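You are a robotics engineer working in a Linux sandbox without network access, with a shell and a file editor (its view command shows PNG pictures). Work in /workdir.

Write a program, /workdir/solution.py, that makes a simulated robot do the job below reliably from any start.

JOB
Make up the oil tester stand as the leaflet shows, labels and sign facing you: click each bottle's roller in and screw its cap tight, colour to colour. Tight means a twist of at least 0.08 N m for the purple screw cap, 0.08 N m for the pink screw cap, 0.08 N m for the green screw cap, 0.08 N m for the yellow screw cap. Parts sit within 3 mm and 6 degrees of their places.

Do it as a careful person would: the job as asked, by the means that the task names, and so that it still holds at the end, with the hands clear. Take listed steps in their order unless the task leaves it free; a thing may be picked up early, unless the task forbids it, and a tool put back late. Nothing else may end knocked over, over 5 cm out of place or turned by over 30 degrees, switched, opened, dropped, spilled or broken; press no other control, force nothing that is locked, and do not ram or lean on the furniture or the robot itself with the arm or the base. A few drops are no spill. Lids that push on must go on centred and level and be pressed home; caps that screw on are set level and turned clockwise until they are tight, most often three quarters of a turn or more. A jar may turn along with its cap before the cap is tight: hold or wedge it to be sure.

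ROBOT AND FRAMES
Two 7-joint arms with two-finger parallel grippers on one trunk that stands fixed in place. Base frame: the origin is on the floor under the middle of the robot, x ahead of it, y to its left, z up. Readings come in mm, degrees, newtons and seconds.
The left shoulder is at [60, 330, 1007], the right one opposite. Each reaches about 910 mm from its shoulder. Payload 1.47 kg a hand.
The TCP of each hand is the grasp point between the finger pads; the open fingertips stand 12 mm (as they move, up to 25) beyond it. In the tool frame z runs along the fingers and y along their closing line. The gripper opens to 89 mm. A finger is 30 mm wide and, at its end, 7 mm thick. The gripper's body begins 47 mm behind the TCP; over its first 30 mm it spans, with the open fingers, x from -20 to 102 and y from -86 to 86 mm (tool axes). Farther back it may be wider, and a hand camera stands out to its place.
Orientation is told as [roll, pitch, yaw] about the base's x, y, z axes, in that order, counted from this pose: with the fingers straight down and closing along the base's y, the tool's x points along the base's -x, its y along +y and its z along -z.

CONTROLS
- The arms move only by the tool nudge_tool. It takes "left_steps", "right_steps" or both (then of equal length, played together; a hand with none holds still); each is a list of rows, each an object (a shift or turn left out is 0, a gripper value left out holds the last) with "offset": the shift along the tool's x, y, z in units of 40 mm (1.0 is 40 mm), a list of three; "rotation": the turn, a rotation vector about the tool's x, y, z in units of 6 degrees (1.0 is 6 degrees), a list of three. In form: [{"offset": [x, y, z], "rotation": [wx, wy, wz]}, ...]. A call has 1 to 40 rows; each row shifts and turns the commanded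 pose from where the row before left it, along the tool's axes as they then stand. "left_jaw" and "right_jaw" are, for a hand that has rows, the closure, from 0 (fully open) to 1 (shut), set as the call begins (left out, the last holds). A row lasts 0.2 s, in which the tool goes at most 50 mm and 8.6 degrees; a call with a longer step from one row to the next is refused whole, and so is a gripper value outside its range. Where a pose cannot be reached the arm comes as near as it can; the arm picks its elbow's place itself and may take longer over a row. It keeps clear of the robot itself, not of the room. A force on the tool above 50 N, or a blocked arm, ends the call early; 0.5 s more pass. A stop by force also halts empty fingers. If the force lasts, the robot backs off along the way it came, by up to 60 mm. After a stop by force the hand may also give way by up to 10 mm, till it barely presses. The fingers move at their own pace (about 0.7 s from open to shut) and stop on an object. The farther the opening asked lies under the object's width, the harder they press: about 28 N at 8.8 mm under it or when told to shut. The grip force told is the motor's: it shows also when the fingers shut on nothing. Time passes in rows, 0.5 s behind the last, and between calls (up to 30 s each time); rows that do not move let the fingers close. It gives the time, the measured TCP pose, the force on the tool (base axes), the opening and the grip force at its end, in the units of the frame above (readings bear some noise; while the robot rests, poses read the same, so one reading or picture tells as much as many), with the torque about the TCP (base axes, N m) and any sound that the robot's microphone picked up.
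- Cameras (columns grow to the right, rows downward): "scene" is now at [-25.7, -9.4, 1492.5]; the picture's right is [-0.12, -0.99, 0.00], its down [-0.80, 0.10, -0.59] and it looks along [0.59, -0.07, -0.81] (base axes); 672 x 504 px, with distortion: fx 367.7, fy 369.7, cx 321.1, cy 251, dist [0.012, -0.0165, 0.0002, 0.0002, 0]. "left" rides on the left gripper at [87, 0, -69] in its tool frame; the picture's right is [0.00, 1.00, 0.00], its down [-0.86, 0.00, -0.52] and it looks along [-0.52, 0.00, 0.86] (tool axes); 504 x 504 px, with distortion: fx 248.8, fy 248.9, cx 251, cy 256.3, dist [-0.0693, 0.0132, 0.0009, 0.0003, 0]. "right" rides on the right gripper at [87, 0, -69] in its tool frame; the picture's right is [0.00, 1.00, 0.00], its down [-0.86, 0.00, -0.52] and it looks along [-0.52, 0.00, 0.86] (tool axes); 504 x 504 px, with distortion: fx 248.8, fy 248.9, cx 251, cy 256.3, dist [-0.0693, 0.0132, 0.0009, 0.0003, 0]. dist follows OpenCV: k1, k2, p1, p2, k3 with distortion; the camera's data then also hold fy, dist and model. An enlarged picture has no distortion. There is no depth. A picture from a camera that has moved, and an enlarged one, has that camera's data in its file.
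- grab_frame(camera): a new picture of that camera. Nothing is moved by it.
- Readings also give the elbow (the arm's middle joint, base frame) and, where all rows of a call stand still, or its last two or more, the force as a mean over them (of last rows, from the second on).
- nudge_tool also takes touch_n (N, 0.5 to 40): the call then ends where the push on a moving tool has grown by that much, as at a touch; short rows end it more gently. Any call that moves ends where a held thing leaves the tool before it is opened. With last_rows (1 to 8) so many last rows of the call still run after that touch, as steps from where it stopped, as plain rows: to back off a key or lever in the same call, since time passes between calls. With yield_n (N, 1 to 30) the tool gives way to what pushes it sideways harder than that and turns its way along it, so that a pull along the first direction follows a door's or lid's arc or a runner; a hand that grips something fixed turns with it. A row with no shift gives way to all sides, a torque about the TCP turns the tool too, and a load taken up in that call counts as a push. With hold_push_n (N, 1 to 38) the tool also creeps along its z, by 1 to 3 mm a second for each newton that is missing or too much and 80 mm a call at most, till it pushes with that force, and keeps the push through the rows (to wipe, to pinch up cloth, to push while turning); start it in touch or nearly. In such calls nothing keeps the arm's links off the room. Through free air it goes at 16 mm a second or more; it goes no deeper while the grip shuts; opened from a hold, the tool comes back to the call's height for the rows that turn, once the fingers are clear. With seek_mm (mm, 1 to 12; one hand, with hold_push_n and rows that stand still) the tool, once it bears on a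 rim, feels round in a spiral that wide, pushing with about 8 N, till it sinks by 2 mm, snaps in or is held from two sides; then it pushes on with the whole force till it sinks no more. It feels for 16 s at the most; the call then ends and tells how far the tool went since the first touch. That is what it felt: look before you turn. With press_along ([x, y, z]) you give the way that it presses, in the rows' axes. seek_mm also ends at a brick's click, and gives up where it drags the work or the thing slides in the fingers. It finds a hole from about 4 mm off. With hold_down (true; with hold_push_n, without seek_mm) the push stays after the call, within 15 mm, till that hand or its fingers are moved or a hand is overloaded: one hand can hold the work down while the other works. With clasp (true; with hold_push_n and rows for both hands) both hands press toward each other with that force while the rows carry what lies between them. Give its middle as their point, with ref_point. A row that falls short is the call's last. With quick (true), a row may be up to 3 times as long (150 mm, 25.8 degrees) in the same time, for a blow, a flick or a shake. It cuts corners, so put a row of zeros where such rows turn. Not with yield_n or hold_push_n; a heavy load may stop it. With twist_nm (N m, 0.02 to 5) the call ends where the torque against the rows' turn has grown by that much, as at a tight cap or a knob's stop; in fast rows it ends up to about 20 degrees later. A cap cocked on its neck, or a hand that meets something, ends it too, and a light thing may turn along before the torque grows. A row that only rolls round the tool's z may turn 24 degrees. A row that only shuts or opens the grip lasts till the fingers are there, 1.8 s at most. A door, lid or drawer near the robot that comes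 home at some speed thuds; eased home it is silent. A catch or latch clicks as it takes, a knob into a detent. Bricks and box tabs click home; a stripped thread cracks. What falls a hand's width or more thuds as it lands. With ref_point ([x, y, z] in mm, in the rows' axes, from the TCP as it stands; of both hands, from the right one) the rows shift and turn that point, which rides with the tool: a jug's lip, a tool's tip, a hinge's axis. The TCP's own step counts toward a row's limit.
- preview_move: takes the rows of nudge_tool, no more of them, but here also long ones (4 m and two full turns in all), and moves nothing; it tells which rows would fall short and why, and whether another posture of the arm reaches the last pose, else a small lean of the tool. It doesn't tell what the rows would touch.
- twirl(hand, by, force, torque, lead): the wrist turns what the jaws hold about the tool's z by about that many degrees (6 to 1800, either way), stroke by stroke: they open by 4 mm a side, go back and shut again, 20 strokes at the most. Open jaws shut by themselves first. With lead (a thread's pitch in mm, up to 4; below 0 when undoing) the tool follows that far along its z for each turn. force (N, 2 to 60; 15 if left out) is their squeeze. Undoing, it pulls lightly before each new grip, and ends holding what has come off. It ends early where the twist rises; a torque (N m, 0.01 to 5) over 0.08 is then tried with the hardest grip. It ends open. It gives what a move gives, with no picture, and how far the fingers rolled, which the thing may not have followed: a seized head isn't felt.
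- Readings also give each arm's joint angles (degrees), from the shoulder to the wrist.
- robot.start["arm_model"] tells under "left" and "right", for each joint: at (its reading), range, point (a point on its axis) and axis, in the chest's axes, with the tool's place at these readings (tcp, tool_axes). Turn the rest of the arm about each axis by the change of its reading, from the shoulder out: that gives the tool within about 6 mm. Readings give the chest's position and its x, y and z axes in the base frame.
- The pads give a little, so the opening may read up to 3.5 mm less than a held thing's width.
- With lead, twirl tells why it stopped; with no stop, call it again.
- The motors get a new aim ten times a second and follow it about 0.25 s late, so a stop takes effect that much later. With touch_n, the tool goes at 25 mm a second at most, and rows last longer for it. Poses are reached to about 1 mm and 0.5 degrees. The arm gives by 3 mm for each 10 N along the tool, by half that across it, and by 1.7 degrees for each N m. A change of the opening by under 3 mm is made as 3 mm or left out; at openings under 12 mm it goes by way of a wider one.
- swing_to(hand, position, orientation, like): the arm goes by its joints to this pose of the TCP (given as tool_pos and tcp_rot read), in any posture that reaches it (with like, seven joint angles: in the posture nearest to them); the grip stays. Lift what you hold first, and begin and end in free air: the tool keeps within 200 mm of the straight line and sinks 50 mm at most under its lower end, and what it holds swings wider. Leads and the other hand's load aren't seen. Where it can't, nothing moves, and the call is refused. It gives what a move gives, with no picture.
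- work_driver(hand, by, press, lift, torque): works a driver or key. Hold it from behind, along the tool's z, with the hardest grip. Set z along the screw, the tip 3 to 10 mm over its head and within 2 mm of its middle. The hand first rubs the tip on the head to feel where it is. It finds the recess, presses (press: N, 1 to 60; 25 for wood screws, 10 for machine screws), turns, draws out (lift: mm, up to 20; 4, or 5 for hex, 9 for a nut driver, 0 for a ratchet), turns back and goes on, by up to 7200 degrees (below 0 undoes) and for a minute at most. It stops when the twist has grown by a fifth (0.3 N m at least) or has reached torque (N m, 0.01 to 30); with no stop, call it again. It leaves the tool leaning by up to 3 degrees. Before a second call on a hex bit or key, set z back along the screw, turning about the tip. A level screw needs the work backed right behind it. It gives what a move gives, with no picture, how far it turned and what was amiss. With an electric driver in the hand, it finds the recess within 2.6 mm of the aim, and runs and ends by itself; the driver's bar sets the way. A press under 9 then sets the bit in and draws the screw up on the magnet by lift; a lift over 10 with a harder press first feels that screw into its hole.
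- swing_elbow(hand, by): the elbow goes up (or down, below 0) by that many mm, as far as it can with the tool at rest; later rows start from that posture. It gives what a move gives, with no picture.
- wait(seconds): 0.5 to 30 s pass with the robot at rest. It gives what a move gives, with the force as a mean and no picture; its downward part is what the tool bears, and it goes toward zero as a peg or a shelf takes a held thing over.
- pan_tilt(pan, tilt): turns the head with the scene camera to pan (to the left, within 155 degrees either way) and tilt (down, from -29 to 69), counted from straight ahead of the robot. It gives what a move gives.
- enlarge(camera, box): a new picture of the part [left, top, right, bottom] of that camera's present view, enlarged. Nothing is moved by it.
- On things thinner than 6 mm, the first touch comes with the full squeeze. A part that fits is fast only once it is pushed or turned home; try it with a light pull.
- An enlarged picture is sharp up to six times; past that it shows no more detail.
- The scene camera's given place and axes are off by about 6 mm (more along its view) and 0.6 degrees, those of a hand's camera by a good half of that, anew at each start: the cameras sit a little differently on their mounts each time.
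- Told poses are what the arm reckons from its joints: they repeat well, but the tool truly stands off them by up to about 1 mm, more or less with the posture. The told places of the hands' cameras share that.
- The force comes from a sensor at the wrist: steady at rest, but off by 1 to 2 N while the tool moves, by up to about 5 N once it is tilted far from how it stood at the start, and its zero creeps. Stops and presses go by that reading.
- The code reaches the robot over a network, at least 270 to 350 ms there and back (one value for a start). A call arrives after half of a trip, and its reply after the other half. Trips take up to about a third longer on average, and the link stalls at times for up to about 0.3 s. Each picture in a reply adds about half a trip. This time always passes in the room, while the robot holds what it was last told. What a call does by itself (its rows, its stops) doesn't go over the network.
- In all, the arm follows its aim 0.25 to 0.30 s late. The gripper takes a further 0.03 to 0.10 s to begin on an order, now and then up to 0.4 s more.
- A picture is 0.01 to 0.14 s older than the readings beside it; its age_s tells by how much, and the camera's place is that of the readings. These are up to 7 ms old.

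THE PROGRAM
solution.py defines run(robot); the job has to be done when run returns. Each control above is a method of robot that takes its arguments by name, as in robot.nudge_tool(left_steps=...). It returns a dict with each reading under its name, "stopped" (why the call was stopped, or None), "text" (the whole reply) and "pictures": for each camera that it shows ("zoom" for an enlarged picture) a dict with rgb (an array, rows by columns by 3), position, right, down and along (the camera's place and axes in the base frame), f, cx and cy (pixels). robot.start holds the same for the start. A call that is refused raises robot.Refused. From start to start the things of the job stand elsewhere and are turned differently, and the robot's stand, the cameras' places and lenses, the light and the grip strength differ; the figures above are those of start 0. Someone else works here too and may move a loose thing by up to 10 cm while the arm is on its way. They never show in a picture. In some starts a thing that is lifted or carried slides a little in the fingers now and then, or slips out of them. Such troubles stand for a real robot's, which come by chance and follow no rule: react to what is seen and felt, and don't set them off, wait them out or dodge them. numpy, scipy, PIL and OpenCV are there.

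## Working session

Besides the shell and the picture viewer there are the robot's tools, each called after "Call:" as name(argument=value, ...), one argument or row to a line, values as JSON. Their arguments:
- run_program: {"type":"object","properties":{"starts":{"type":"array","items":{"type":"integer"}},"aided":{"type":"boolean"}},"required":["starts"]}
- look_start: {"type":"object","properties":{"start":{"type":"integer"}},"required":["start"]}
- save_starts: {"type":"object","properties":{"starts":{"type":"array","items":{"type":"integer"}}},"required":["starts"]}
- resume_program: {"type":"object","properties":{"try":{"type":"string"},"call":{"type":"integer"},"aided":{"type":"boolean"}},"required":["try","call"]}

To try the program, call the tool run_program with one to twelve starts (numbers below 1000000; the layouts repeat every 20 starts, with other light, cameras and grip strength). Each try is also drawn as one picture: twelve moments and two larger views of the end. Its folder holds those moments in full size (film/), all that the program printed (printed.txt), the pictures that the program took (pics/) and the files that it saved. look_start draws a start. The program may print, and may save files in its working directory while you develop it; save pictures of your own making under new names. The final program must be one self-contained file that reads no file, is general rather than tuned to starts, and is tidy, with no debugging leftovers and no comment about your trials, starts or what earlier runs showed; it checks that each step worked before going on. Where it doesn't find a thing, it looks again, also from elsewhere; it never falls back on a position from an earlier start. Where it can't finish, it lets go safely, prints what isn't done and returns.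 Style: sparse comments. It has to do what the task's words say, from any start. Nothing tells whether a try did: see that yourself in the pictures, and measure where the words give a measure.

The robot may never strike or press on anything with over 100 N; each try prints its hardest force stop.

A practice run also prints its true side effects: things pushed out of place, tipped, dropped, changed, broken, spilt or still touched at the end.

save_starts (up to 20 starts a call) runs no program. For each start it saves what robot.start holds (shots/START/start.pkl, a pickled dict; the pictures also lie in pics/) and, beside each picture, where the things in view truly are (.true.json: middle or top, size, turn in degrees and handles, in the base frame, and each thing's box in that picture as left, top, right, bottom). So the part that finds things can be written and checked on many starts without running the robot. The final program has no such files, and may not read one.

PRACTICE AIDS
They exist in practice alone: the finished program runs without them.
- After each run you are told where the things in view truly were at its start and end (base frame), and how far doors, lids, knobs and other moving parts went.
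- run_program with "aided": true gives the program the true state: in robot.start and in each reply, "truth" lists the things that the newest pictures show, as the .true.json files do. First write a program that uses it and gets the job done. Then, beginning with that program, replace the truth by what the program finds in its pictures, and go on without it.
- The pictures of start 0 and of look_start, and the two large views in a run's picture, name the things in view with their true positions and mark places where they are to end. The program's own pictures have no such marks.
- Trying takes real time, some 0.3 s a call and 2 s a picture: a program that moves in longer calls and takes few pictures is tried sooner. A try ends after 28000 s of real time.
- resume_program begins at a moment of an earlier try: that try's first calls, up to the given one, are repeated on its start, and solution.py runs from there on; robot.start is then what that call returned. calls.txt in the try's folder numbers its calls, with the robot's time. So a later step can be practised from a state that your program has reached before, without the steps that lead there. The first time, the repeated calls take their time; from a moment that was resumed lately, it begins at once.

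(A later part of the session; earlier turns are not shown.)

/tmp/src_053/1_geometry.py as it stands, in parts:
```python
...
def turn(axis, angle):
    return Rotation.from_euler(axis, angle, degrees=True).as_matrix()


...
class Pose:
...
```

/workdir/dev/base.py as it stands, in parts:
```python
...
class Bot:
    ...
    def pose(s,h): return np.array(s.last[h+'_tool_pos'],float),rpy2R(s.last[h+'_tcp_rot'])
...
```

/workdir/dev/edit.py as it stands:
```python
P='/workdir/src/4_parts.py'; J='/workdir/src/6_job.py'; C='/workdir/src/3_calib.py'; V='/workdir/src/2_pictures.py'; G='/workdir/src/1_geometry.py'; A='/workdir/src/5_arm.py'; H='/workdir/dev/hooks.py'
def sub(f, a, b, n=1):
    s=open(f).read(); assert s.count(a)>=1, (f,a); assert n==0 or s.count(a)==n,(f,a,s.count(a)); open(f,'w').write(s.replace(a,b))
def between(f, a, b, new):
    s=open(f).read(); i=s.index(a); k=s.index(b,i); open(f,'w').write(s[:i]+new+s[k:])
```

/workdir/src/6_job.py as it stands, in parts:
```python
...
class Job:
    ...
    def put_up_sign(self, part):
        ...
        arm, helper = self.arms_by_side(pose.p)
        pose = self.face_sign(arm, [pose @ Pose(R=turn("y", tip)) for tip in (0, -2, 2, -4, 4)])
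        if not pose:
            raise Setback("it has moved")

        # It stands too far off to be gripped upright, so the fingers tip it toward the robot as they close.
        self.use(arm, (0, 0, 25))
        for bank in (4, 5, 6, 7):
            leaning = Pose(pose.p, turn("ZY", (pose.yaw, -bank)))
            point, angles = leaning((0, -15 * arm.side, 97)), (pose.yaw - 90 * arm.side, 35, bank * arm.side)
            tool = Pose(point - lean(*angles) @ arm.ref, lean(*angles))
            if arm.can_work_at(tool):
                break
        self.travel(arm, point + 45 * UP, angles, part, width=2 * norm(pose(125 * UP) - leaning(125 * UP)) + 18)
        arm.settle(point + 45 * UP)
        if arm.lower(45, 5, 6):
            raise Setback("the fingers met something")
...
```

```bash
cd /workdir; cat src/5_arm.py; cat build.sh; cat dev/hooks.py
```

```text
# ---------------------------------------------------------------- the arms

class Setback(Exception):
    """A step went wrong; a new attempt may mend it."""


class Collision(Setback):
    """The arm met something, which isn't to be repeated often."""


FINGERS_DOWN = np.diag([-1.0, 1.0, -1.0])
CAMERA_AHEAD = turn("z", 180) @ FINGERS_DOWN
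HOME_POSTURE = vec(0, 0, 0, 115, 0, 45, 0)
FULL_WIDTH = 88.9
WRIST = vec(0, 0, -247)
MAX_STRETCH = 634
MAX_ASIDE = 550         # the wrists stay over the table
CAMERA_DOWN = 31        # the tilt at which a hand's camera looks straight down


def lean(yaw, tilt, bank=0):
    """Tool axes with the camera on the side of the heading yaw and the fingers tilted toward it."""
    return turn("ZXY", (yaw, bank, -tilt)) @ CAMERA_AHEAD


def angles_of(R):
    yaw, bank, tilt = Rotation.from_matrix(R @ CAMERA_AHEAD.T).as_euler("ZXY", degrees=True)
    return vec(yaw, -tilt, bank)


def hand_boxes(width):
    """The hand as boxes: lower and upper corners in (tool x, |tool y|, tool z)."""
    h, tip = width / 2, fingertip(width)
    return np.array([[(-15, h, tip - 38), (15, h + 7, tip)],
                     [(-10, h, tip - 38), (10, h + 14, tip - 9)],
                     [(-12, h, tip - 50), (12, h + 24, tip - 36)],
                     [(-18, 0, tip - 90), (18, h + 38, tip - 50)],
                     [(-20, 0, -77), (102, 45, -47)],
                     [(-42, 0, -300), (102, 55, -77)]])


def hand_points(width):
    half = np.vstack([block(*box.T, 35) for box in hand_boxes(width)])
    return np.vstack([half, half * (1, -1, 1)])


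def clearance(tool, width, obstacles, ground):
    """The least gap to the obstacles of a hand that comes straight down to this pose."""
    if tool(hand_points(width))[:, 2].min() < ground + 1:
        return -1
    boxes = hand_boxes(width)
    near = obstacles[norm(obstacles - tool.p) < 320]
    points = tool.inverse()(np.vstack([near - height * UP for height in (0, 8, 16, 28, 44, 65, 90)]))
    points[:, 1] = abs(points[:, 1])
    return norm(np.maximum(np.maximum(boxes[:, :1] - points, points - boxes[:, 1:]), 0)).min(initial=100)


class Arm:
    """Moves are told for the point ref of the tool and with the angles of lean()."""

    def __init__(self, robot, hand):
        self.robot, self.hand, self.readings = robot, hand, robot.start
        self.side = 1 if hand == "left" else -1
        self.shoulder = vec(60, 330 * self.side, 1007)
        self.home = vec(560, 330 * self.side, 1000)
        self.ref = np.zeros(3)
        self.heard = ""
        self.lens = View(robot.start["pictures"][hand])
        self.mount = self.tool.inverse() @ self.lens.eye
        self.correction, self.balance = Pose(), 1.0
        self.sync()

    @property
    def tool(self):
        rpy = self.readings[f"{self.hand}_tcp_rot"]
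        return Pose(self.readings[f"{self.hand}_tool_pos"], turn("xyz", rpy) @ FINGERS_DOWN)

    @property
    def width(self):
        return self.readings[f"{self.hand}_gripper_width"]

    @property
    def force(self):
        return vec(*self.readings[f"{self.hand}_force"])

    @property
    def point(self):
        """Where the ref point is meant to be."""
        return self.tcp + lean(*self.angles) @ self.ref

    @property
    def reached(self):
        return self.tool(self.ref)

    @property
    def parked(self):
        return norm(self.tcp - self.home) < 5

    def sync(self):
        self.sent = self.tool
        self.tcp, self.angles = self.sent.p, angles_of(self.sent.R)

    def stretch(self, tool):
        """Distance from shoulder to wrist that a tool pose needs; the arm ends at about 645."""
        span = tool(WRIST) - self.shoulder
        along = span @ tool.R[:, 2]
        return np.hypot(along, np.sqrt(span @ span - along ** 2) - 76)

    def can_work_at(self, tool):
        in_reach = self.stretch(tool) < MAX_STRETCH and self.stretch(tool.shifted(50 * UP)) < MAX_STRETCH + 8
        return in_reach and abs(tool(WRIST)[1]) < MAX_ASIDE

    def row(self, tcp, angles):
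        # The robot rounds each row, so the remainder is carried into the next.
        offset = np.round(self.sent.inverse()(tcp), 1)
        rotation = np.round(spin_of(self.sent.R.T @ lean(*angles)), 1)
        self.sent = self.sent @ Pose(offset, spin(rotation))
        return {"offset": (offset / 40).tolist(), "rotation": (rotation / 6).tolist()}

    def push(self, *way, width=None, step=35.0, swing=7.0, rest=0, **stops):
        """Follow (point, angles) pairs, where None keeps either; true if a touch or twist ended it."""
        point, angles = self.point, self.angles
        path = []
        for to_point, to_angles in way:
            to_point = point if to_point is None else to_point
            to_angles = angles if to_angles is None else np.r_[to_angles, 0][:3]
            n = int(np.ceil(max(norm(to_point - point) / step, norm(to_angles - angles) / swing, 1)))
            path += zip(np.linspace(point, to_point, n + 1)[1:], np.linspace(angles, to_angles, n + 1)[1:])
            point, angles = to_point, to_angles
        path = [(p - lean(*a) @ self.ref, a) for p, a in path + [(point, angles)] * rest]
        jaw = {} if width is None else {f"{self.hand}_jaw": float(np.clip(1 - width / FULL_WIDTH, 0, 1))}
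        for first in range(0, len(path), 40):
            piece, origin = path[first:first + 40], self.tcp
            rows = [self.row(*pose) for pose in piece]
            try:
                self.readings = self.robot.nudge_tool(**{f"{self.hand}_steps": rows}, **jaw, **stops)
            except self.robot.Refused as refusal:
                self.sync()
                raise Setback(f"a move was refused: {refusal}")
            self.heard += str(self.readings.get("heard") or "")
            self.tcp, self.angles = piece[-1]
            stop = self.readings["stopped"]
            if stop:
                travel, angles = self.tcp - origin, self.angles
                self.sync()
                if "row's line" in stop:
                    self.tcp, self.angles = origin + travel * ((self.tcp - origin) @ travel) / (travel @ travel), angles
                    self.sent = Pose(self.tcp, lean(*angles))
                elif "torque grew" not in stop:
                    raise (Setback if "left the tool" in stop else Collision)(stop)
                return True
        return False

    def move(self, *way, **options):
        """Like push, through free air, and sure to have arrived."""
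        self.push(*way, rest=1, **options)
        goal = self.point, self.angles
        for again in (True, False):
            if norm(self.reached - goal[0]) < 4 and norm(wrap(angles_of(self.tool.R) - goal[1])) < 3:
                return
            self.sync()
            if again:
                self.push(goal, rest=1)
        raise Setback(f"the {self.hand} arm can't reach")

    def settle(self, point):
        for _ in range(3):
            miss = point - self.reached
            if norm(miss[:2]) < 0.3 and abs(miss[2]) < 0.6:
                break
            self.push((self.point + miss, None), rest=1)

    def lower(self, depth, step, touch, axis=UP):
        """Go down by this much at most; true if a touch ended it."""
        return self.push((self.point - depth * axis, None), step=step, rest=1, touch_n=touch)

    def rise(self, height, **options):
        self.move((self.point + height * UP, None), **options)

    def set_width(self, width):
        self.push(width=width, rest=4)

    def unfold(self):
        """Go to the home pose in the posture that the work is planned for, by stages if need be."""
        orientation = Rotation.from_matrix(lean(0, 15) @ FINGERS_DOWN).as_euler("xyz", degrees=True)
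        for share in (1, 0.5, 1, 0.3, 0.5, 1):
            like = share * HOME_POSTURE + (1 - share) * vec(*self.readings[f"{self.hand}_joint angles"])
            with suppress(self.robot.Refused):
                self.readings = self.robot.swing_to(hand=self.hand, position=self.home.tolist(),
                                                    orientation=orientation.tolist(), like=like.tolist())
                if share == 1:
                    break
        self.sync()

    def park(self):
        """Go home; the elbow, which wanders as the arm works, is set right there."""
        self.ref = np.zeros(3)
        if not self.parked:
            self.push((raised(self.point, self.home[2] - 60), None), (self.home, (0, 15)), rest=1)
            self.unfold()

    def picture(self, box):
        reply = self.robot.enlarge(camera=self.hand, box=[int(b) for b in box])
        return View(reply["pictures"]["zoom"], self.correction, self.balance)

    def look(self, point, half):
        """An enlarged picture that shows so many mm to each side of a point."""
        self.lens.eye = self.tool @ self.mount @ self.correction
        size = self.lens.rgb.shape[0]
        half = np.clip(half * self.lens.scale(point), size / 12, size / 2)
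        centre = np.clip(self.lens.project(point), half, size - half)
        return self.picture([*(centre - half), *(centre + half)])

    def under_camera(self, point, angles):
        """Where the ref point is, at this point's height, when the camera is straight over it."""
        return point - (lean(*angles) @ (self.mount.p - self.ref)) * (1, 1, 0)

    def calibrate(self):
        """Find how the camera truly sits from the look of the fingers; true if that worked."""
        self.correction, pictures = Pose(), []
        for width in (FULL_WIDTH, 26.7):
            self.set_width(width)
            pictures += [(self.look(self.tool((5, k * (width / 2 + 6), 0)), 28), self.width, k) for k in (1, -1)]
        self.mount = self.tool.inverse() @ pictures[-1][0].eye
        self.correction, share = camera_correction(pictures, self.mount)
        return share > 0.7
#!/bin/bash
# build.sh            -> final program;  build.sh dev [extra files] -> with dev hooks
cd /workdir
if [ "$1" = dev ]; then shift; cat src/*.py dev/hooks.py "$@" > solution.py; else cat src/*.py > solution.py; fi
python3 -m py_compile solution.py && wc -l solution.py


# ======== dev hooks
import pickle, time, traceback
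np.set_printoptions(precision=1, suppress=True, linewidth=200)
DEV = dict(n=0, tag='', job=None, truth=None, log=open('log.txt', 'w'), moves=open('moves.txt', 'w'))
def L(*a): print(*a, file=DEV['log'], flush=True)
class Spy:
    def __init__(s, r): s._r = r; s.start = r.start; s.Refused = r.Refused; s.calls = 0; s.t = 0
    def __getattr__(s, name):
        def f(**kw):
            s.calls += 1; r = getattr(s._r, name)(**kw); s.t = r.get('t', s.t)
            if name == 'enlarge':
                import sys
                fr = sys._getframe(1); names = []
                while fr and len(names) < 5: names.append(fr.f_code.co_name); fr = fr.f_back
                tag = next(n for n in names if n not in ('picture', 'look', 'look_down', '<listcomp>'))
                d = dict(r['pictures']['zoom']); d['cam'] = kw['camera']; d['truth'] = r.get('truth'); DEV['truth'] = r.get('truth'); DEV['n'] += 1
                for a in DEV['job'].arms:
                    if a.hand == kw['camera']: d.update(corr=(a.correction.p, a.correction.R), mount=(a.mount.p, a.mount.R), balance=a.balance, state={k: v for k, v in a.readings.items() if k.startswith(a.hand)})
                j = DEV['job']; d['stand'] = j.stand and (j.stand.p, j.stand.R); d['held'] = j.held and (j.held.p, j.held.R)
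                d['rgb'] = cv2.imencode('.png', d['rgb'])[1]
                pickle.dump(d, open('%03d_%s_%s.pkl' % (DEV['n'], DEV['tag'], tag), 'wb'))
            if name in ('nudge_tool', 'swing_to', 'swing_elbow'):
                import sys
                fr = sys._getframe(1); names = []
                while fr and len(names) < 7: names.append(fr.f_code.co_name); fr = fr.f_back
                for a in DEV['job'].arms:
                    h = a.hand
                    if h + '_steps' in kw or kw.get('hand') == h:
                        T = Pose(r[h + '_tool_pos'], turn('xyz', r[h + '_tcp_rot']) @ FINGERS_DOWN); I = lambda x: vec(*x).round().astype(int)
                        print('c%d' % s.calls, h[0], DEV['tag'], '<'.join(n for n in names if n not in ('w', 'push', 'attempt', 'run')), T.p, I(angles_of(T.R)), 'S%.0f' % a.stretch(T), 'J', I(r[h + '_joint angles']), 'E', I(r[h + '_elbow']), 'w', r[h + '_gripper_width'], 'cmd', np.round(a.sent.p, 2).tolist(), 'F', r[h + '_force'], file=DEV['moves'], flush=True)
            if name == 'nudge_tool' and (r['stopped'] or r.get('heard')):
                h = 'left' if 'left_steps' in kw else 'right'
                L('   c%d t%.0f' % (s.calls, s.t), h[0], r[h + '_tool_pos'], r[h + '_tcp_rot'], 'F', r[h + '_force'], 'w', r[h + '_gripper_width'], (r['stopped'] or '')[:70], r.get('heard') or '')
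            return r
        return f
def fmt(x):
    if isinstance(x, Pose): return f'P{x.p} yaw{x.yaw:.1f} axis{x.R[:, 2] * 57.3}'
    if isinstance(x, Plan): return f'plan {x.arm.hand} h{x.height} pick{vec(*x.pick)} place{vec(*x.place)} spot{x.spot} open{x.opening}'
    if isinstance(x, tuple): return ' '.join(fmt(y) for y in x)
    if isinstance(x, float): return f'{x:.2f}'
    return '' if isinstance(x, (View, list, dict)) else str(x)
def spy(owner, name, extra=None):
    g = globals(); f = g[name] if owner is None else getattr(owner, name)
    def w(*a, **k):
        try: r = f(*a, **k)
        except Setback as e:
            L(f'  {name} SETBACK {e}')
            if name in ('fit', 'put_up_sign') and owner and str(e) != 'DROP' and 'no room' not in str(e): DEV.setdefault('sb', []).append(f'[{DEV["tag"]} p{DEV["n"]}: {str(e).split("): ")[-1][:22]}]')
            raise
        L(f'  {name} c{DEV["job"].robot.calls} p{DEV["n"]}', fmt(r), extra(*a) if extra else ''); return r
    if owner is None: g[name] = w
    else: setattr(owner, name, w)
for n in ('pinpoint', 'fit_sign', 'label_mark'): spy(None, n)
spy(None, 'follow_slide', lambda v, p, e, *r: 'exp ' + fmt(e))
spy(Job, 'resume'); spy(Job, 'inspect')
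for n in ('locate', 'choose', 'fit', 'put_up_sign', 'sight_place', 'screw', 'click', 'rearrange', 'find_label', 'find_opening'): spy(Job, n)
spy(Job, 'seat', lambda j, a, p, g, *r: f'rest {(a.tool @ j.held).p - g.p}')
spy(Job, 'survey', lambda j, *a: {str(p)[:2] + p.kind.name[0].upper(): q.p.round().astype(int).tolist() + ([] if is_upright(q) else ['L']) for p, q in j.loose.items()})
spy(Arm, 'calibrate', lambda a: fmt(a.correction))
_attempt = Job.attempt
def attempt(self, part):
    DEV['tag'] = str(part).replace(' ', '-'); L('==', part, 't', self.robot.t, 'stand', fmt(self.stand)); return _attempt(self, part)
Job.attempt = attempt
def run(robot):
    for h in ('left', 'right'):
        if h not in robot.start.setdefault('pictures', {}): robot.start['pictures'][h] = robot.grab_frame(camera=h)['pictures'][h]
    t = time.time(); robot = Spy(robot); job = DEV['job'] = Job(robot)
    try: (globals().get('dev_main') or Job.run)(job)
    except Exception: print(traceback.format_exc()[-700:])
    print(*DEV.get('sb', [])[:7], '...%d' % len(DEV['sb']) if len(DEV.get('sb', [])) > 7 else '', f'end t{robot.t:.0f} calls {robot.calls} pics {DEV["n"]} real {time.time() - t:.0f}')
```

```bash
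cd /workdir; ls runs | tail -8; d=$(ls -d runs/055* | head -1); cat $d/log.txt | head -40; cut -c1-260 $d/moves.txt | head -40; cat dev/mkres.py; cat dev/rs.py
```

```text
053_start115
053_start116
053_start117
053_start118
053_start119
053_start97
054_start118
055_start119
== sign t 0 stand P[737.9  11.3 778.9] yaw0.0 axis[ 0.  -0.  57.3]
  survey c6 p2  {'siS': [810, 255, 751]}
  locate c6 p2 P[809.9 254.9 750.9] yaw-0.0 axis[ 0.   0.  57.3] 
  fit_sign c8 p3 P[809.6 254.7 750.8] yaw-0.1 axis[-0.1  0.1 57.3] 
  fit_sign c21 p4 P[779.2  37.5 809.7] yaw0.2 axis[-5.1  0.4 57.1] 
   c26 t1475 l [766.8, 36.9, 880.7] [-5.9, 34.4, 86.4] F [-2.2, -0.3, 1.5] w 2.0 stopped in row 14 (left hand): the force on the tool changed by as muc 
  seat c26 p4 None rest [ 0.3  0.1 -0.4]
  fit_sign c30 p5 P[777.2  37.7 762.7] yaw0.1 axis[-5.2  0.  57.1] 
   c38 t1504 l [773.3, 104.3, 897.7] [-1.6, 55.0, 88.6] F [-2.3, -0.6, 1.3] w 2.0 stopped in row 8 (left hand): the force on the tool changed by as much 
  fit_sign c42 p6 P[776.7  37.6 762.9] yaw-0.1 axis[-2.6  0.1 57.2] 
   c50 t1532 l [774.3, 104.8, 897.3] [-1.0, 54.9, 89.0] F [-2.2, -1.0, 1.2] w 2.0 stopped in row 8 (left hand): the force on the tool changed by as much 
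  fit_sign c54 p7 P[776.6  38.2 763.2] yaw-0.2 axis[-0.4  0.1 57.3] 
  put_up_sign c54 p7 None 
c1 r sign park<use<look_down<survey<locate [ 559.4 -330.6  999.6] [ 0 15  0] S418 J [-56 -10  53 123  12  49  -9] E [  82 -288 1301] w 70.0 cmd [559.95, -330.05, 1000.03] F [0.0, 0.2, 0.5]
c2 r sign unfold<park<use<look_down<survey<locate [ 559.9 -330.1 1000. ] [ 0 15  0] S419 J [ -1  -6   1 123   0  48   0] E [  81 -329 1304] w 70.0 cmd [559.95, -330.05, 1000.03] F [-0.1, 0.4, 0.2]
c3 l sign move<travel<look_down<survey<locate [554.1 161.3 944.8] [ 0 31  0] S357 J [  6  -3  14 136 -28  21  44] E [  92  314 1302] w 88.8 cmd [554.45, 161.41, 944.36] F [-1.1, 0.3, 1.2]
c5 l sign move<travel<look_down<survey<locate [554.2 321.3 944.8] [ 0 31  0] S323 J [  5  -9  -5 144  -5  14   5] E [  65  334 1305] w 88.8 cmd [554.39, 321.41, 944.34] F [-1.2, 0.3, 1.2]
c7 l sign move<travel<face_sign<put_up_sign [656.4 255.  910.1] [ 0 60  0] S352 J [ -17   15   24  121 -150   17  149] E [ 183  345 1278] w 88.8 cmd [656.14, 255.05, 910.28] F [-1.5, 0.5, 1.7]
c9 l sign move<travel<put_up_sign [794.7 254.2 912.2] [-90  35   7] S645 J [-22  79  81  32 -44  82 -83] E [ 348  389 1054] w 48.8 cmd [795.27, 254.1, 912.46] F [-1.6, -0.2, 0.8]
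c10 l sign settle<put_up_sign [795.7 254.  912.2] [-90  35   7] S647 J [-21  79  81  30 -44  83 -84] E [ 349  384 1053] w 48.8 cmd [795.95, 253.94, 912.66] F [-1.7, -0.5, 0.7]
c11 l sign settle<put_up_sign [795.7 253.9 912.3] [-90  35   7] S646 J [-21  79  81  30 -44  83 -84] E [ 349  384 1053] w 48.8 cmd [795.51, 253.95, 912.97] F [-1.6, -0.4, 0.7]
c12 l sign settle<put_up_sign [794.4 254.1 913.5] [-90  35   7] S645 J [-22  79  81  32 -44  82 -83] E [ 348  388 1055] w 48.8 cmd [795.09, 254.12, 913.16] F [-2.0, -0.4, 0.5]
c13 l sign lower<put_up_sign [795.  253.7 867.8] [-90  35   7] S640 J [-25  82  80  39 -44  77 -83] E [ 346  408 1038] w 48.8 cmd [795.16, 254.12, 868.17] F [-1.9, -0.4, 0.7]
c14 l sign set_width<close_on<put_up_sign [796.  254.4 868.3] [-90  35   7] S640 J [-25  82  80  39 -44  77 -83] E [ 346  408 1038] w 2.0 cmd [795.16, 254.12, 868.17] F [1.1, -0.7, 0.8]
c15 l sign put_up_sign<dev_main [792.2 254.  893. ] [-90  35   7] S640 J [-26  80  80  40 -43  78 -82] E [ 344  409 1050] w 2.0 cmd [792.12, 254.16, 892.98] F [-1.8, -0.2, 0.4]
c16 l sign put_up_sign<dev_main [762.  254.  927.9] [-90  35   7] S616 J [-37  77  85  57 -45  76 -75] E [ 320  459 1071] w 2.0 cmd [762.04, 254.09, 927.98] F [-2.1, -0.2, 0.3]
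c17 l sign move<travel<put_up_sign [768.9  36.3 927.7] [-90  35   5] S643 J [ -5  77  79  36 -44  73 -66] E [ 352  306 1061] w 2.0 cmd [768.46, 36.56, 927.98] F [-2.0, -0.3, 0.6]
c18 r sign move<check_sign_hold<put_up_sign [ 560.7 -130.3  909.4] [35 55  0] S297 J [  34    4  -12  132  136   15 -143] E [ 126 -298 1295] w 88.8 cmd [560.53, -130.2, 909.87] F [0.1, 0.2, 0.2]
c20 r sign park<check_sign_hold<put_up_sign [ 559.9 -330.2 1000.6] [ 0 15  0] S420 J [ -2  -6   2 123   0  48   0] E [  82 -329 1304] w 88.8 cmd [559.98, -329.97, 1000.04] F [0.1, 0.4, 0.2]
c21 r sign unfold<park<check_sign_hold<put_up_sign [ 559.9 -329.8 1000.5] [ 0 15  0] S420 J [ -2  -6   2 123   0  48   0] E [  82 -329 1304] w 88.8 cmd [559.98, -329.97, 1000.04] F [0.1, 0.6, 0.4]
c22 l sign move<seat<put_up_sign [764.1  36.9 902.9] [-90  34   5] S636 J [-10  78  78  44 -45  69 -64] E [ 353  327 1057] w 2.0 cmd [764.57, 36.61, 903.03] F [-1.9, -0.3, 0.7]
c23 l sign settle<seat<put_up_sign [764.6  35.7 902.6] [-90  34   5] S637 J [ -9  78  78  43 -45  69 -64] E [ 354  325 1056] w 2.0 cmd [764.86, 36.16, 903.12] F [-2.1, -0.4, 0.5]
c24 l sign settle<seat<put_up_sign [764.7  36.7 903.2] [-90  34   5] S636 J [ -9  78  78  43 -45  69 -64] E [ 354  326 1056] w 2.0 cmd [764.83, 36.95, 903.55] F [-1.9, -0.4, 0.5]
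c25 l sign settle<seat<put_up_sign [764.7  36.7 903.1] [-90  34   5] S636 J [ -9  78  78  43 -45  69 -64] E [ 354  326 1056] w 2.0 cmd [764.54, 36.69, 903.33] F [-1.8, -0.3, 0.5]
c26 l sign lower<seat<put_up_sign [766.8  36.9 880.7] [-90  35   5] S635 J [-10  81  80  44 -48  68 -64] E [ 355  329 1043] w 2.0 cmd [767.95, 36.66, 864.57] F [-2.2, -0.3, 1.5]
c27 l sign set_width<let_go<put_up_sign [766.9  36.8 880.8] [-90  35   5] S636 J [-10  81  80  44 -48  68 -64] E [ 355  328 1044] w 20.0 cmd [766.56, 36.69, 880.68] F [-2.0, -0.3, 0.9]
c28 l sign move<rise<put_up_sign [766.2  35.9 935.5] [-90  35   5] S643 J [ -6  77  80  36 -46  74 -65] E [ 351  308 1065] w 20.0 cmd [766.56, 36.67, 935.69] F [-1.8, -0.4, 0.7]
c29 l sign move<travel<face_sign<straighten_sign<put_up_sign [624.4  37.8 922.2] [ 0 60  0] S401 J [ -19   30   58  118 -116   48  119] E [ 234  342 1248] w 88.8 cmd [624.17, 37.81, 922.29] F [-1.5, 0.3, 1.8]
c31 l sign move<travel<straighten_sign<put_up_sign [775.4 104.2 932.6] [-90  55   1] S641 J [-18  87  95  38 -40  76 -74] E [ 355  368 1026] w 33.5 cmd [776.06, 104.7, 932.29] F [-2.2, -0.7, 0.8]
c32 l sign settle<straighten_sign<put_up_sign [776.6 104.5 931.4] [-90  55   1] S642 J [-17  87  95  37 -40  76 -74] E [ 355  365 1026] w 33.5 cmd [776.67, 105.2, 931.93] F [-2.2, -0.5, 0.7]
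c33 l sign settle<straighten_sign<put_up_sign [776.8 105.6 932.5] [-90  55   1] S642 J [-17  87  95  37 -40  76 -74] E [ 355  365 1027] w 33.5 cmd [776.15, 105.43, 932.81] F [-2.3, -0.5, 0.8]
c34 l sign settle<straighten_sign<put_up_sign [775.8 104.5 932.7] [-90  55   1] S641 J [-18  87  95  38 -40  76 -74] E [ 355  368 1026] w 33.5 cmd [775.35, 104.53, 932.53] F [-2.1, -0.5, 0.7]
c35 l sign lower<straighten_sign<put_up_sign [775.3 104.2 897.7] [-90  55   1] S639 J [-19  90  94  42 -41  73 -75] E [ 354  376 1011] w 33.5 cmd [775.32, 104.53, 897.48] F [-2.2, -0.5, 0.8]
c36 l sign set_width<straighten_sign<put_up_sign [775.2 104.2 897.7] [-90  55   1] S638 J [-19  90  94  42 -41  73 -75] E [ 354  376 1011] w 2.0 cmd [775.32, 104.53, 897.48] F [-2.3, -0.7, 0.8]
c37 l sign straighten_sign<put_up_sign [773.3 104.8 901.5] [-90  55   1] S637 J [-20  90  94  44 -41  72 -74] E [ 353  382 1012] w 2.0 cmd [772.86, 104.53, 901.47] F [-2.0, -0.4, 0.5]
c38 l sign lower<straighten_sign<put_up_sign [773.3 104.3 897.7] [-90  55   1] S636 J [-20  90  94  43 -40  72 -75] E [ 353  382 1010] w 2.0 cmd [772.85, 104.58, 889.54] F [-2.3, -0.6, 1.3]
c39 l sign set_width<straighten_sign<put_up_sign [772.5 104.1 897.4] [-90  55   1] S636 J [-21  90  94  44 -41  72 -75] E [ 353  384 1010] w 24.0 cmd [772.87, 104.54, 897.7] F [-2.4, -0.6, 0.8]
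c40 l sign move<rise<straighten_sign<put_up_sign [773.1 104.1 947.8] [-90  55   1] S640 J [-18  85  94  40 -38  76 -73] E [ 353  372 1034] w 24.0 cmd [772.88, 104.54, 947.75] F [-2.2, -0.5, 0.6]
c41 l sign move<travel<face_sign<straighten_sign<put_up_sign [624.1  37.7 922.4] [ 0 60  0] S401 J [ 86  42 -48 118  66 -18 -14] E [ 113  110 1200] w 88.8 cmd [624.16, 37.76, 922.23] F [-1.6, 0.4, 1.8]
c43 l sign move<travel<straighten_sign<put_up_sign [776.9 104.  931.7] [-90  55   1] S644 J [-16  86  93  35 -38  77 -75] E [ 355  359 1029] w 34.4 cmd [776.58, 104.69, 932.27] F [-2.2, -0.7, 0.6]
c44 l sign settle<straighten_sign<put_up_sign [775.6 105.  931.7] [-90  55   1] S642 J [-17  86  93  37 -38  76 -75] E [ 355  364 1028] w 34.4 cmd [776.17, 105.37, 932.87] F [-2.1, -0.7, 0.6]
c45 l sign settle<straighten_sign<put_up_sign [776.8 104.7 933. ] [-90  55   1] S644 J [-16  86  93  35 -38  77 -75] E [ 355  359 1029] w 34.4 cmd [777.17, 105.1, 933.43] F [-2.0, -0.6, 0.5]
c46 l sign settle<straighten_sign<put_up_sign [776.8 104.8 932.1] [-90  55   1] S644 J [-16  86  93  36 -38  77 -75] E [ 355  360 1029] w 34.4 cmd [776.97, 105.06, 932.78] F [-2.2, -0.6, 0.6]
# usage: mkres.py RUN -> dev/rs.py, state for resuming at the sign step; prints the call to resume from
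from lib import *
run='/workdir/runs/'+sys.argv[1]; st={}
for f in sorted(glob.glob(run+'/*.pkl')):
    if '_sign_' in f: break
    d=load(f)
    if 'corr' in d: st[d['cam']]=[[np.asarray(x).tolist() for x in d[k]] for k in ('corr','mount')]+[np.asarray(d['balance']).tolist()]
    stand=d['stand']
open('/workdir/dev/rs.py','w').write(f'''
def dev_main(job):
    for a in job.arms:
        c, m, b = {st!r}[a.hand]
        a.correction, a.mount, a.balance = Pose(vec(*c[0]), np.array(c[1])), Pose(vec(*m[0]), np.array(m[1])), np.array(b)
    job.stand = job.site = Pose(vec(*{stand[0].tolist()!r}), np.array({stand[1].tolist()!r}))
    for rec in (job.delivered, job.secured, job.placed): rec.update(LEAFLET_ORDER[:-1])
    job.loose[OIL_SIGN] = Pose(vec(809, 255, job.board + 2)); job.note_racks()
    job.prepare = lambda: None
    globals()['ATTEMPTS'] = 3
    Job.run(job)
''')
print(int(next(l for l in open(run+'/moves.txt') if ' sign ' in l).split()[0][1:])-1)

def dev_main(job):
    for a in job.arms:
        c, m, b = {'left': [[[-2.038201721346671, -0.5305298771224246, 3.385129461426605], [[0.9999969570358005, -0.0024530693648559575, 0.00026147625252533415], [0.002453114207830954, 0.9999969764360651, -0.00017131669860482581], [-0.0002610552101901314, 0.0001719576084043255, 0.9999999511403779]]], [[87.73133865217062, 0.11089798540470497, -69.31558208610028], [[6.49738130363858e-06, -0.8564444860876836, -0.5162391327745192], [0.9999993251947594, 0.0006052842914082025, -0.0009915850707049316], [0.0011617090039707145, -0.5162387779709405, 0.8564439120872189]]], [1.057512663113157, 1.1725418103583234, 1.205554618965401]], 'right': [[[-4.99815223118271, 1.6972280759877558, -9.351154518029901], [[0.9999869043388592, -0.0034587887083753514, 0.003771993035001636], [0.0034487748390585127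, 0.999990520246631, 0.0026580761805587065], [-0.003781151001317273, -0.0026450326166215423, 0.9999893532931049]]], [[87.01533256862558, 0.4147439668834938, -68.00455782823241], [[-0.0007297032685450449, -0.8571798674747504, -0.5150166427690556], [0.9999995442214071, -0.00030838956584959115, -0.0009035778072613551], [0.0006157029462125506, -0.5150170673791741, 0.8571797018233908]]], [1.0252578143074098, 1.1836126644893534, 1.2113713030472775]]}[a.hand]
        a.correction, a.mount, a.balance = Pose(vec(*c[0]), np.array(c[1])), Pose(vec(*m[0]), np.array(m[1])), np.array(b)
    job.stand = job.site = Pose(vec(*[737.9331589341821, 11.319217844032766, 778.920617911655]), np.array([[0.9999997315998247, -0.0007326665530890419, 1.2924874375667925e-09], [0.0007326665530890425, 0.9999997315998246, -2.965054933176599e-09], [-1.2903146940853295e-09, 2.9660010996711306e-09, 0.9999999999999994]]))
    for rec in (job.delivered, job.secured, job.placed): rec.update(LEAFLET_ORDER[:-1])
    job.loose[OIL_SIGN] = Pose(vec(809, 255, job.board + 2)); job.note_racks()
    job.prepare = lambda: None
    globals()['ATTEMPTS'] = 3
    Job.run(job)
```

```bash
cd /workdir/dev; python - <<'E'
from edit import *
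sub(J, 'leaning = Pose(pose.p, turn("ZY", (pose.yaw, -bank)))', 'leaning = Pose(pose((1, 0, 0)), turn("ZY", (pose.yaw, -bank)))')
E
cd ..; ./build.sh dev; awk 'length>120' src/*.py
```

```text
1679 solution.py
```

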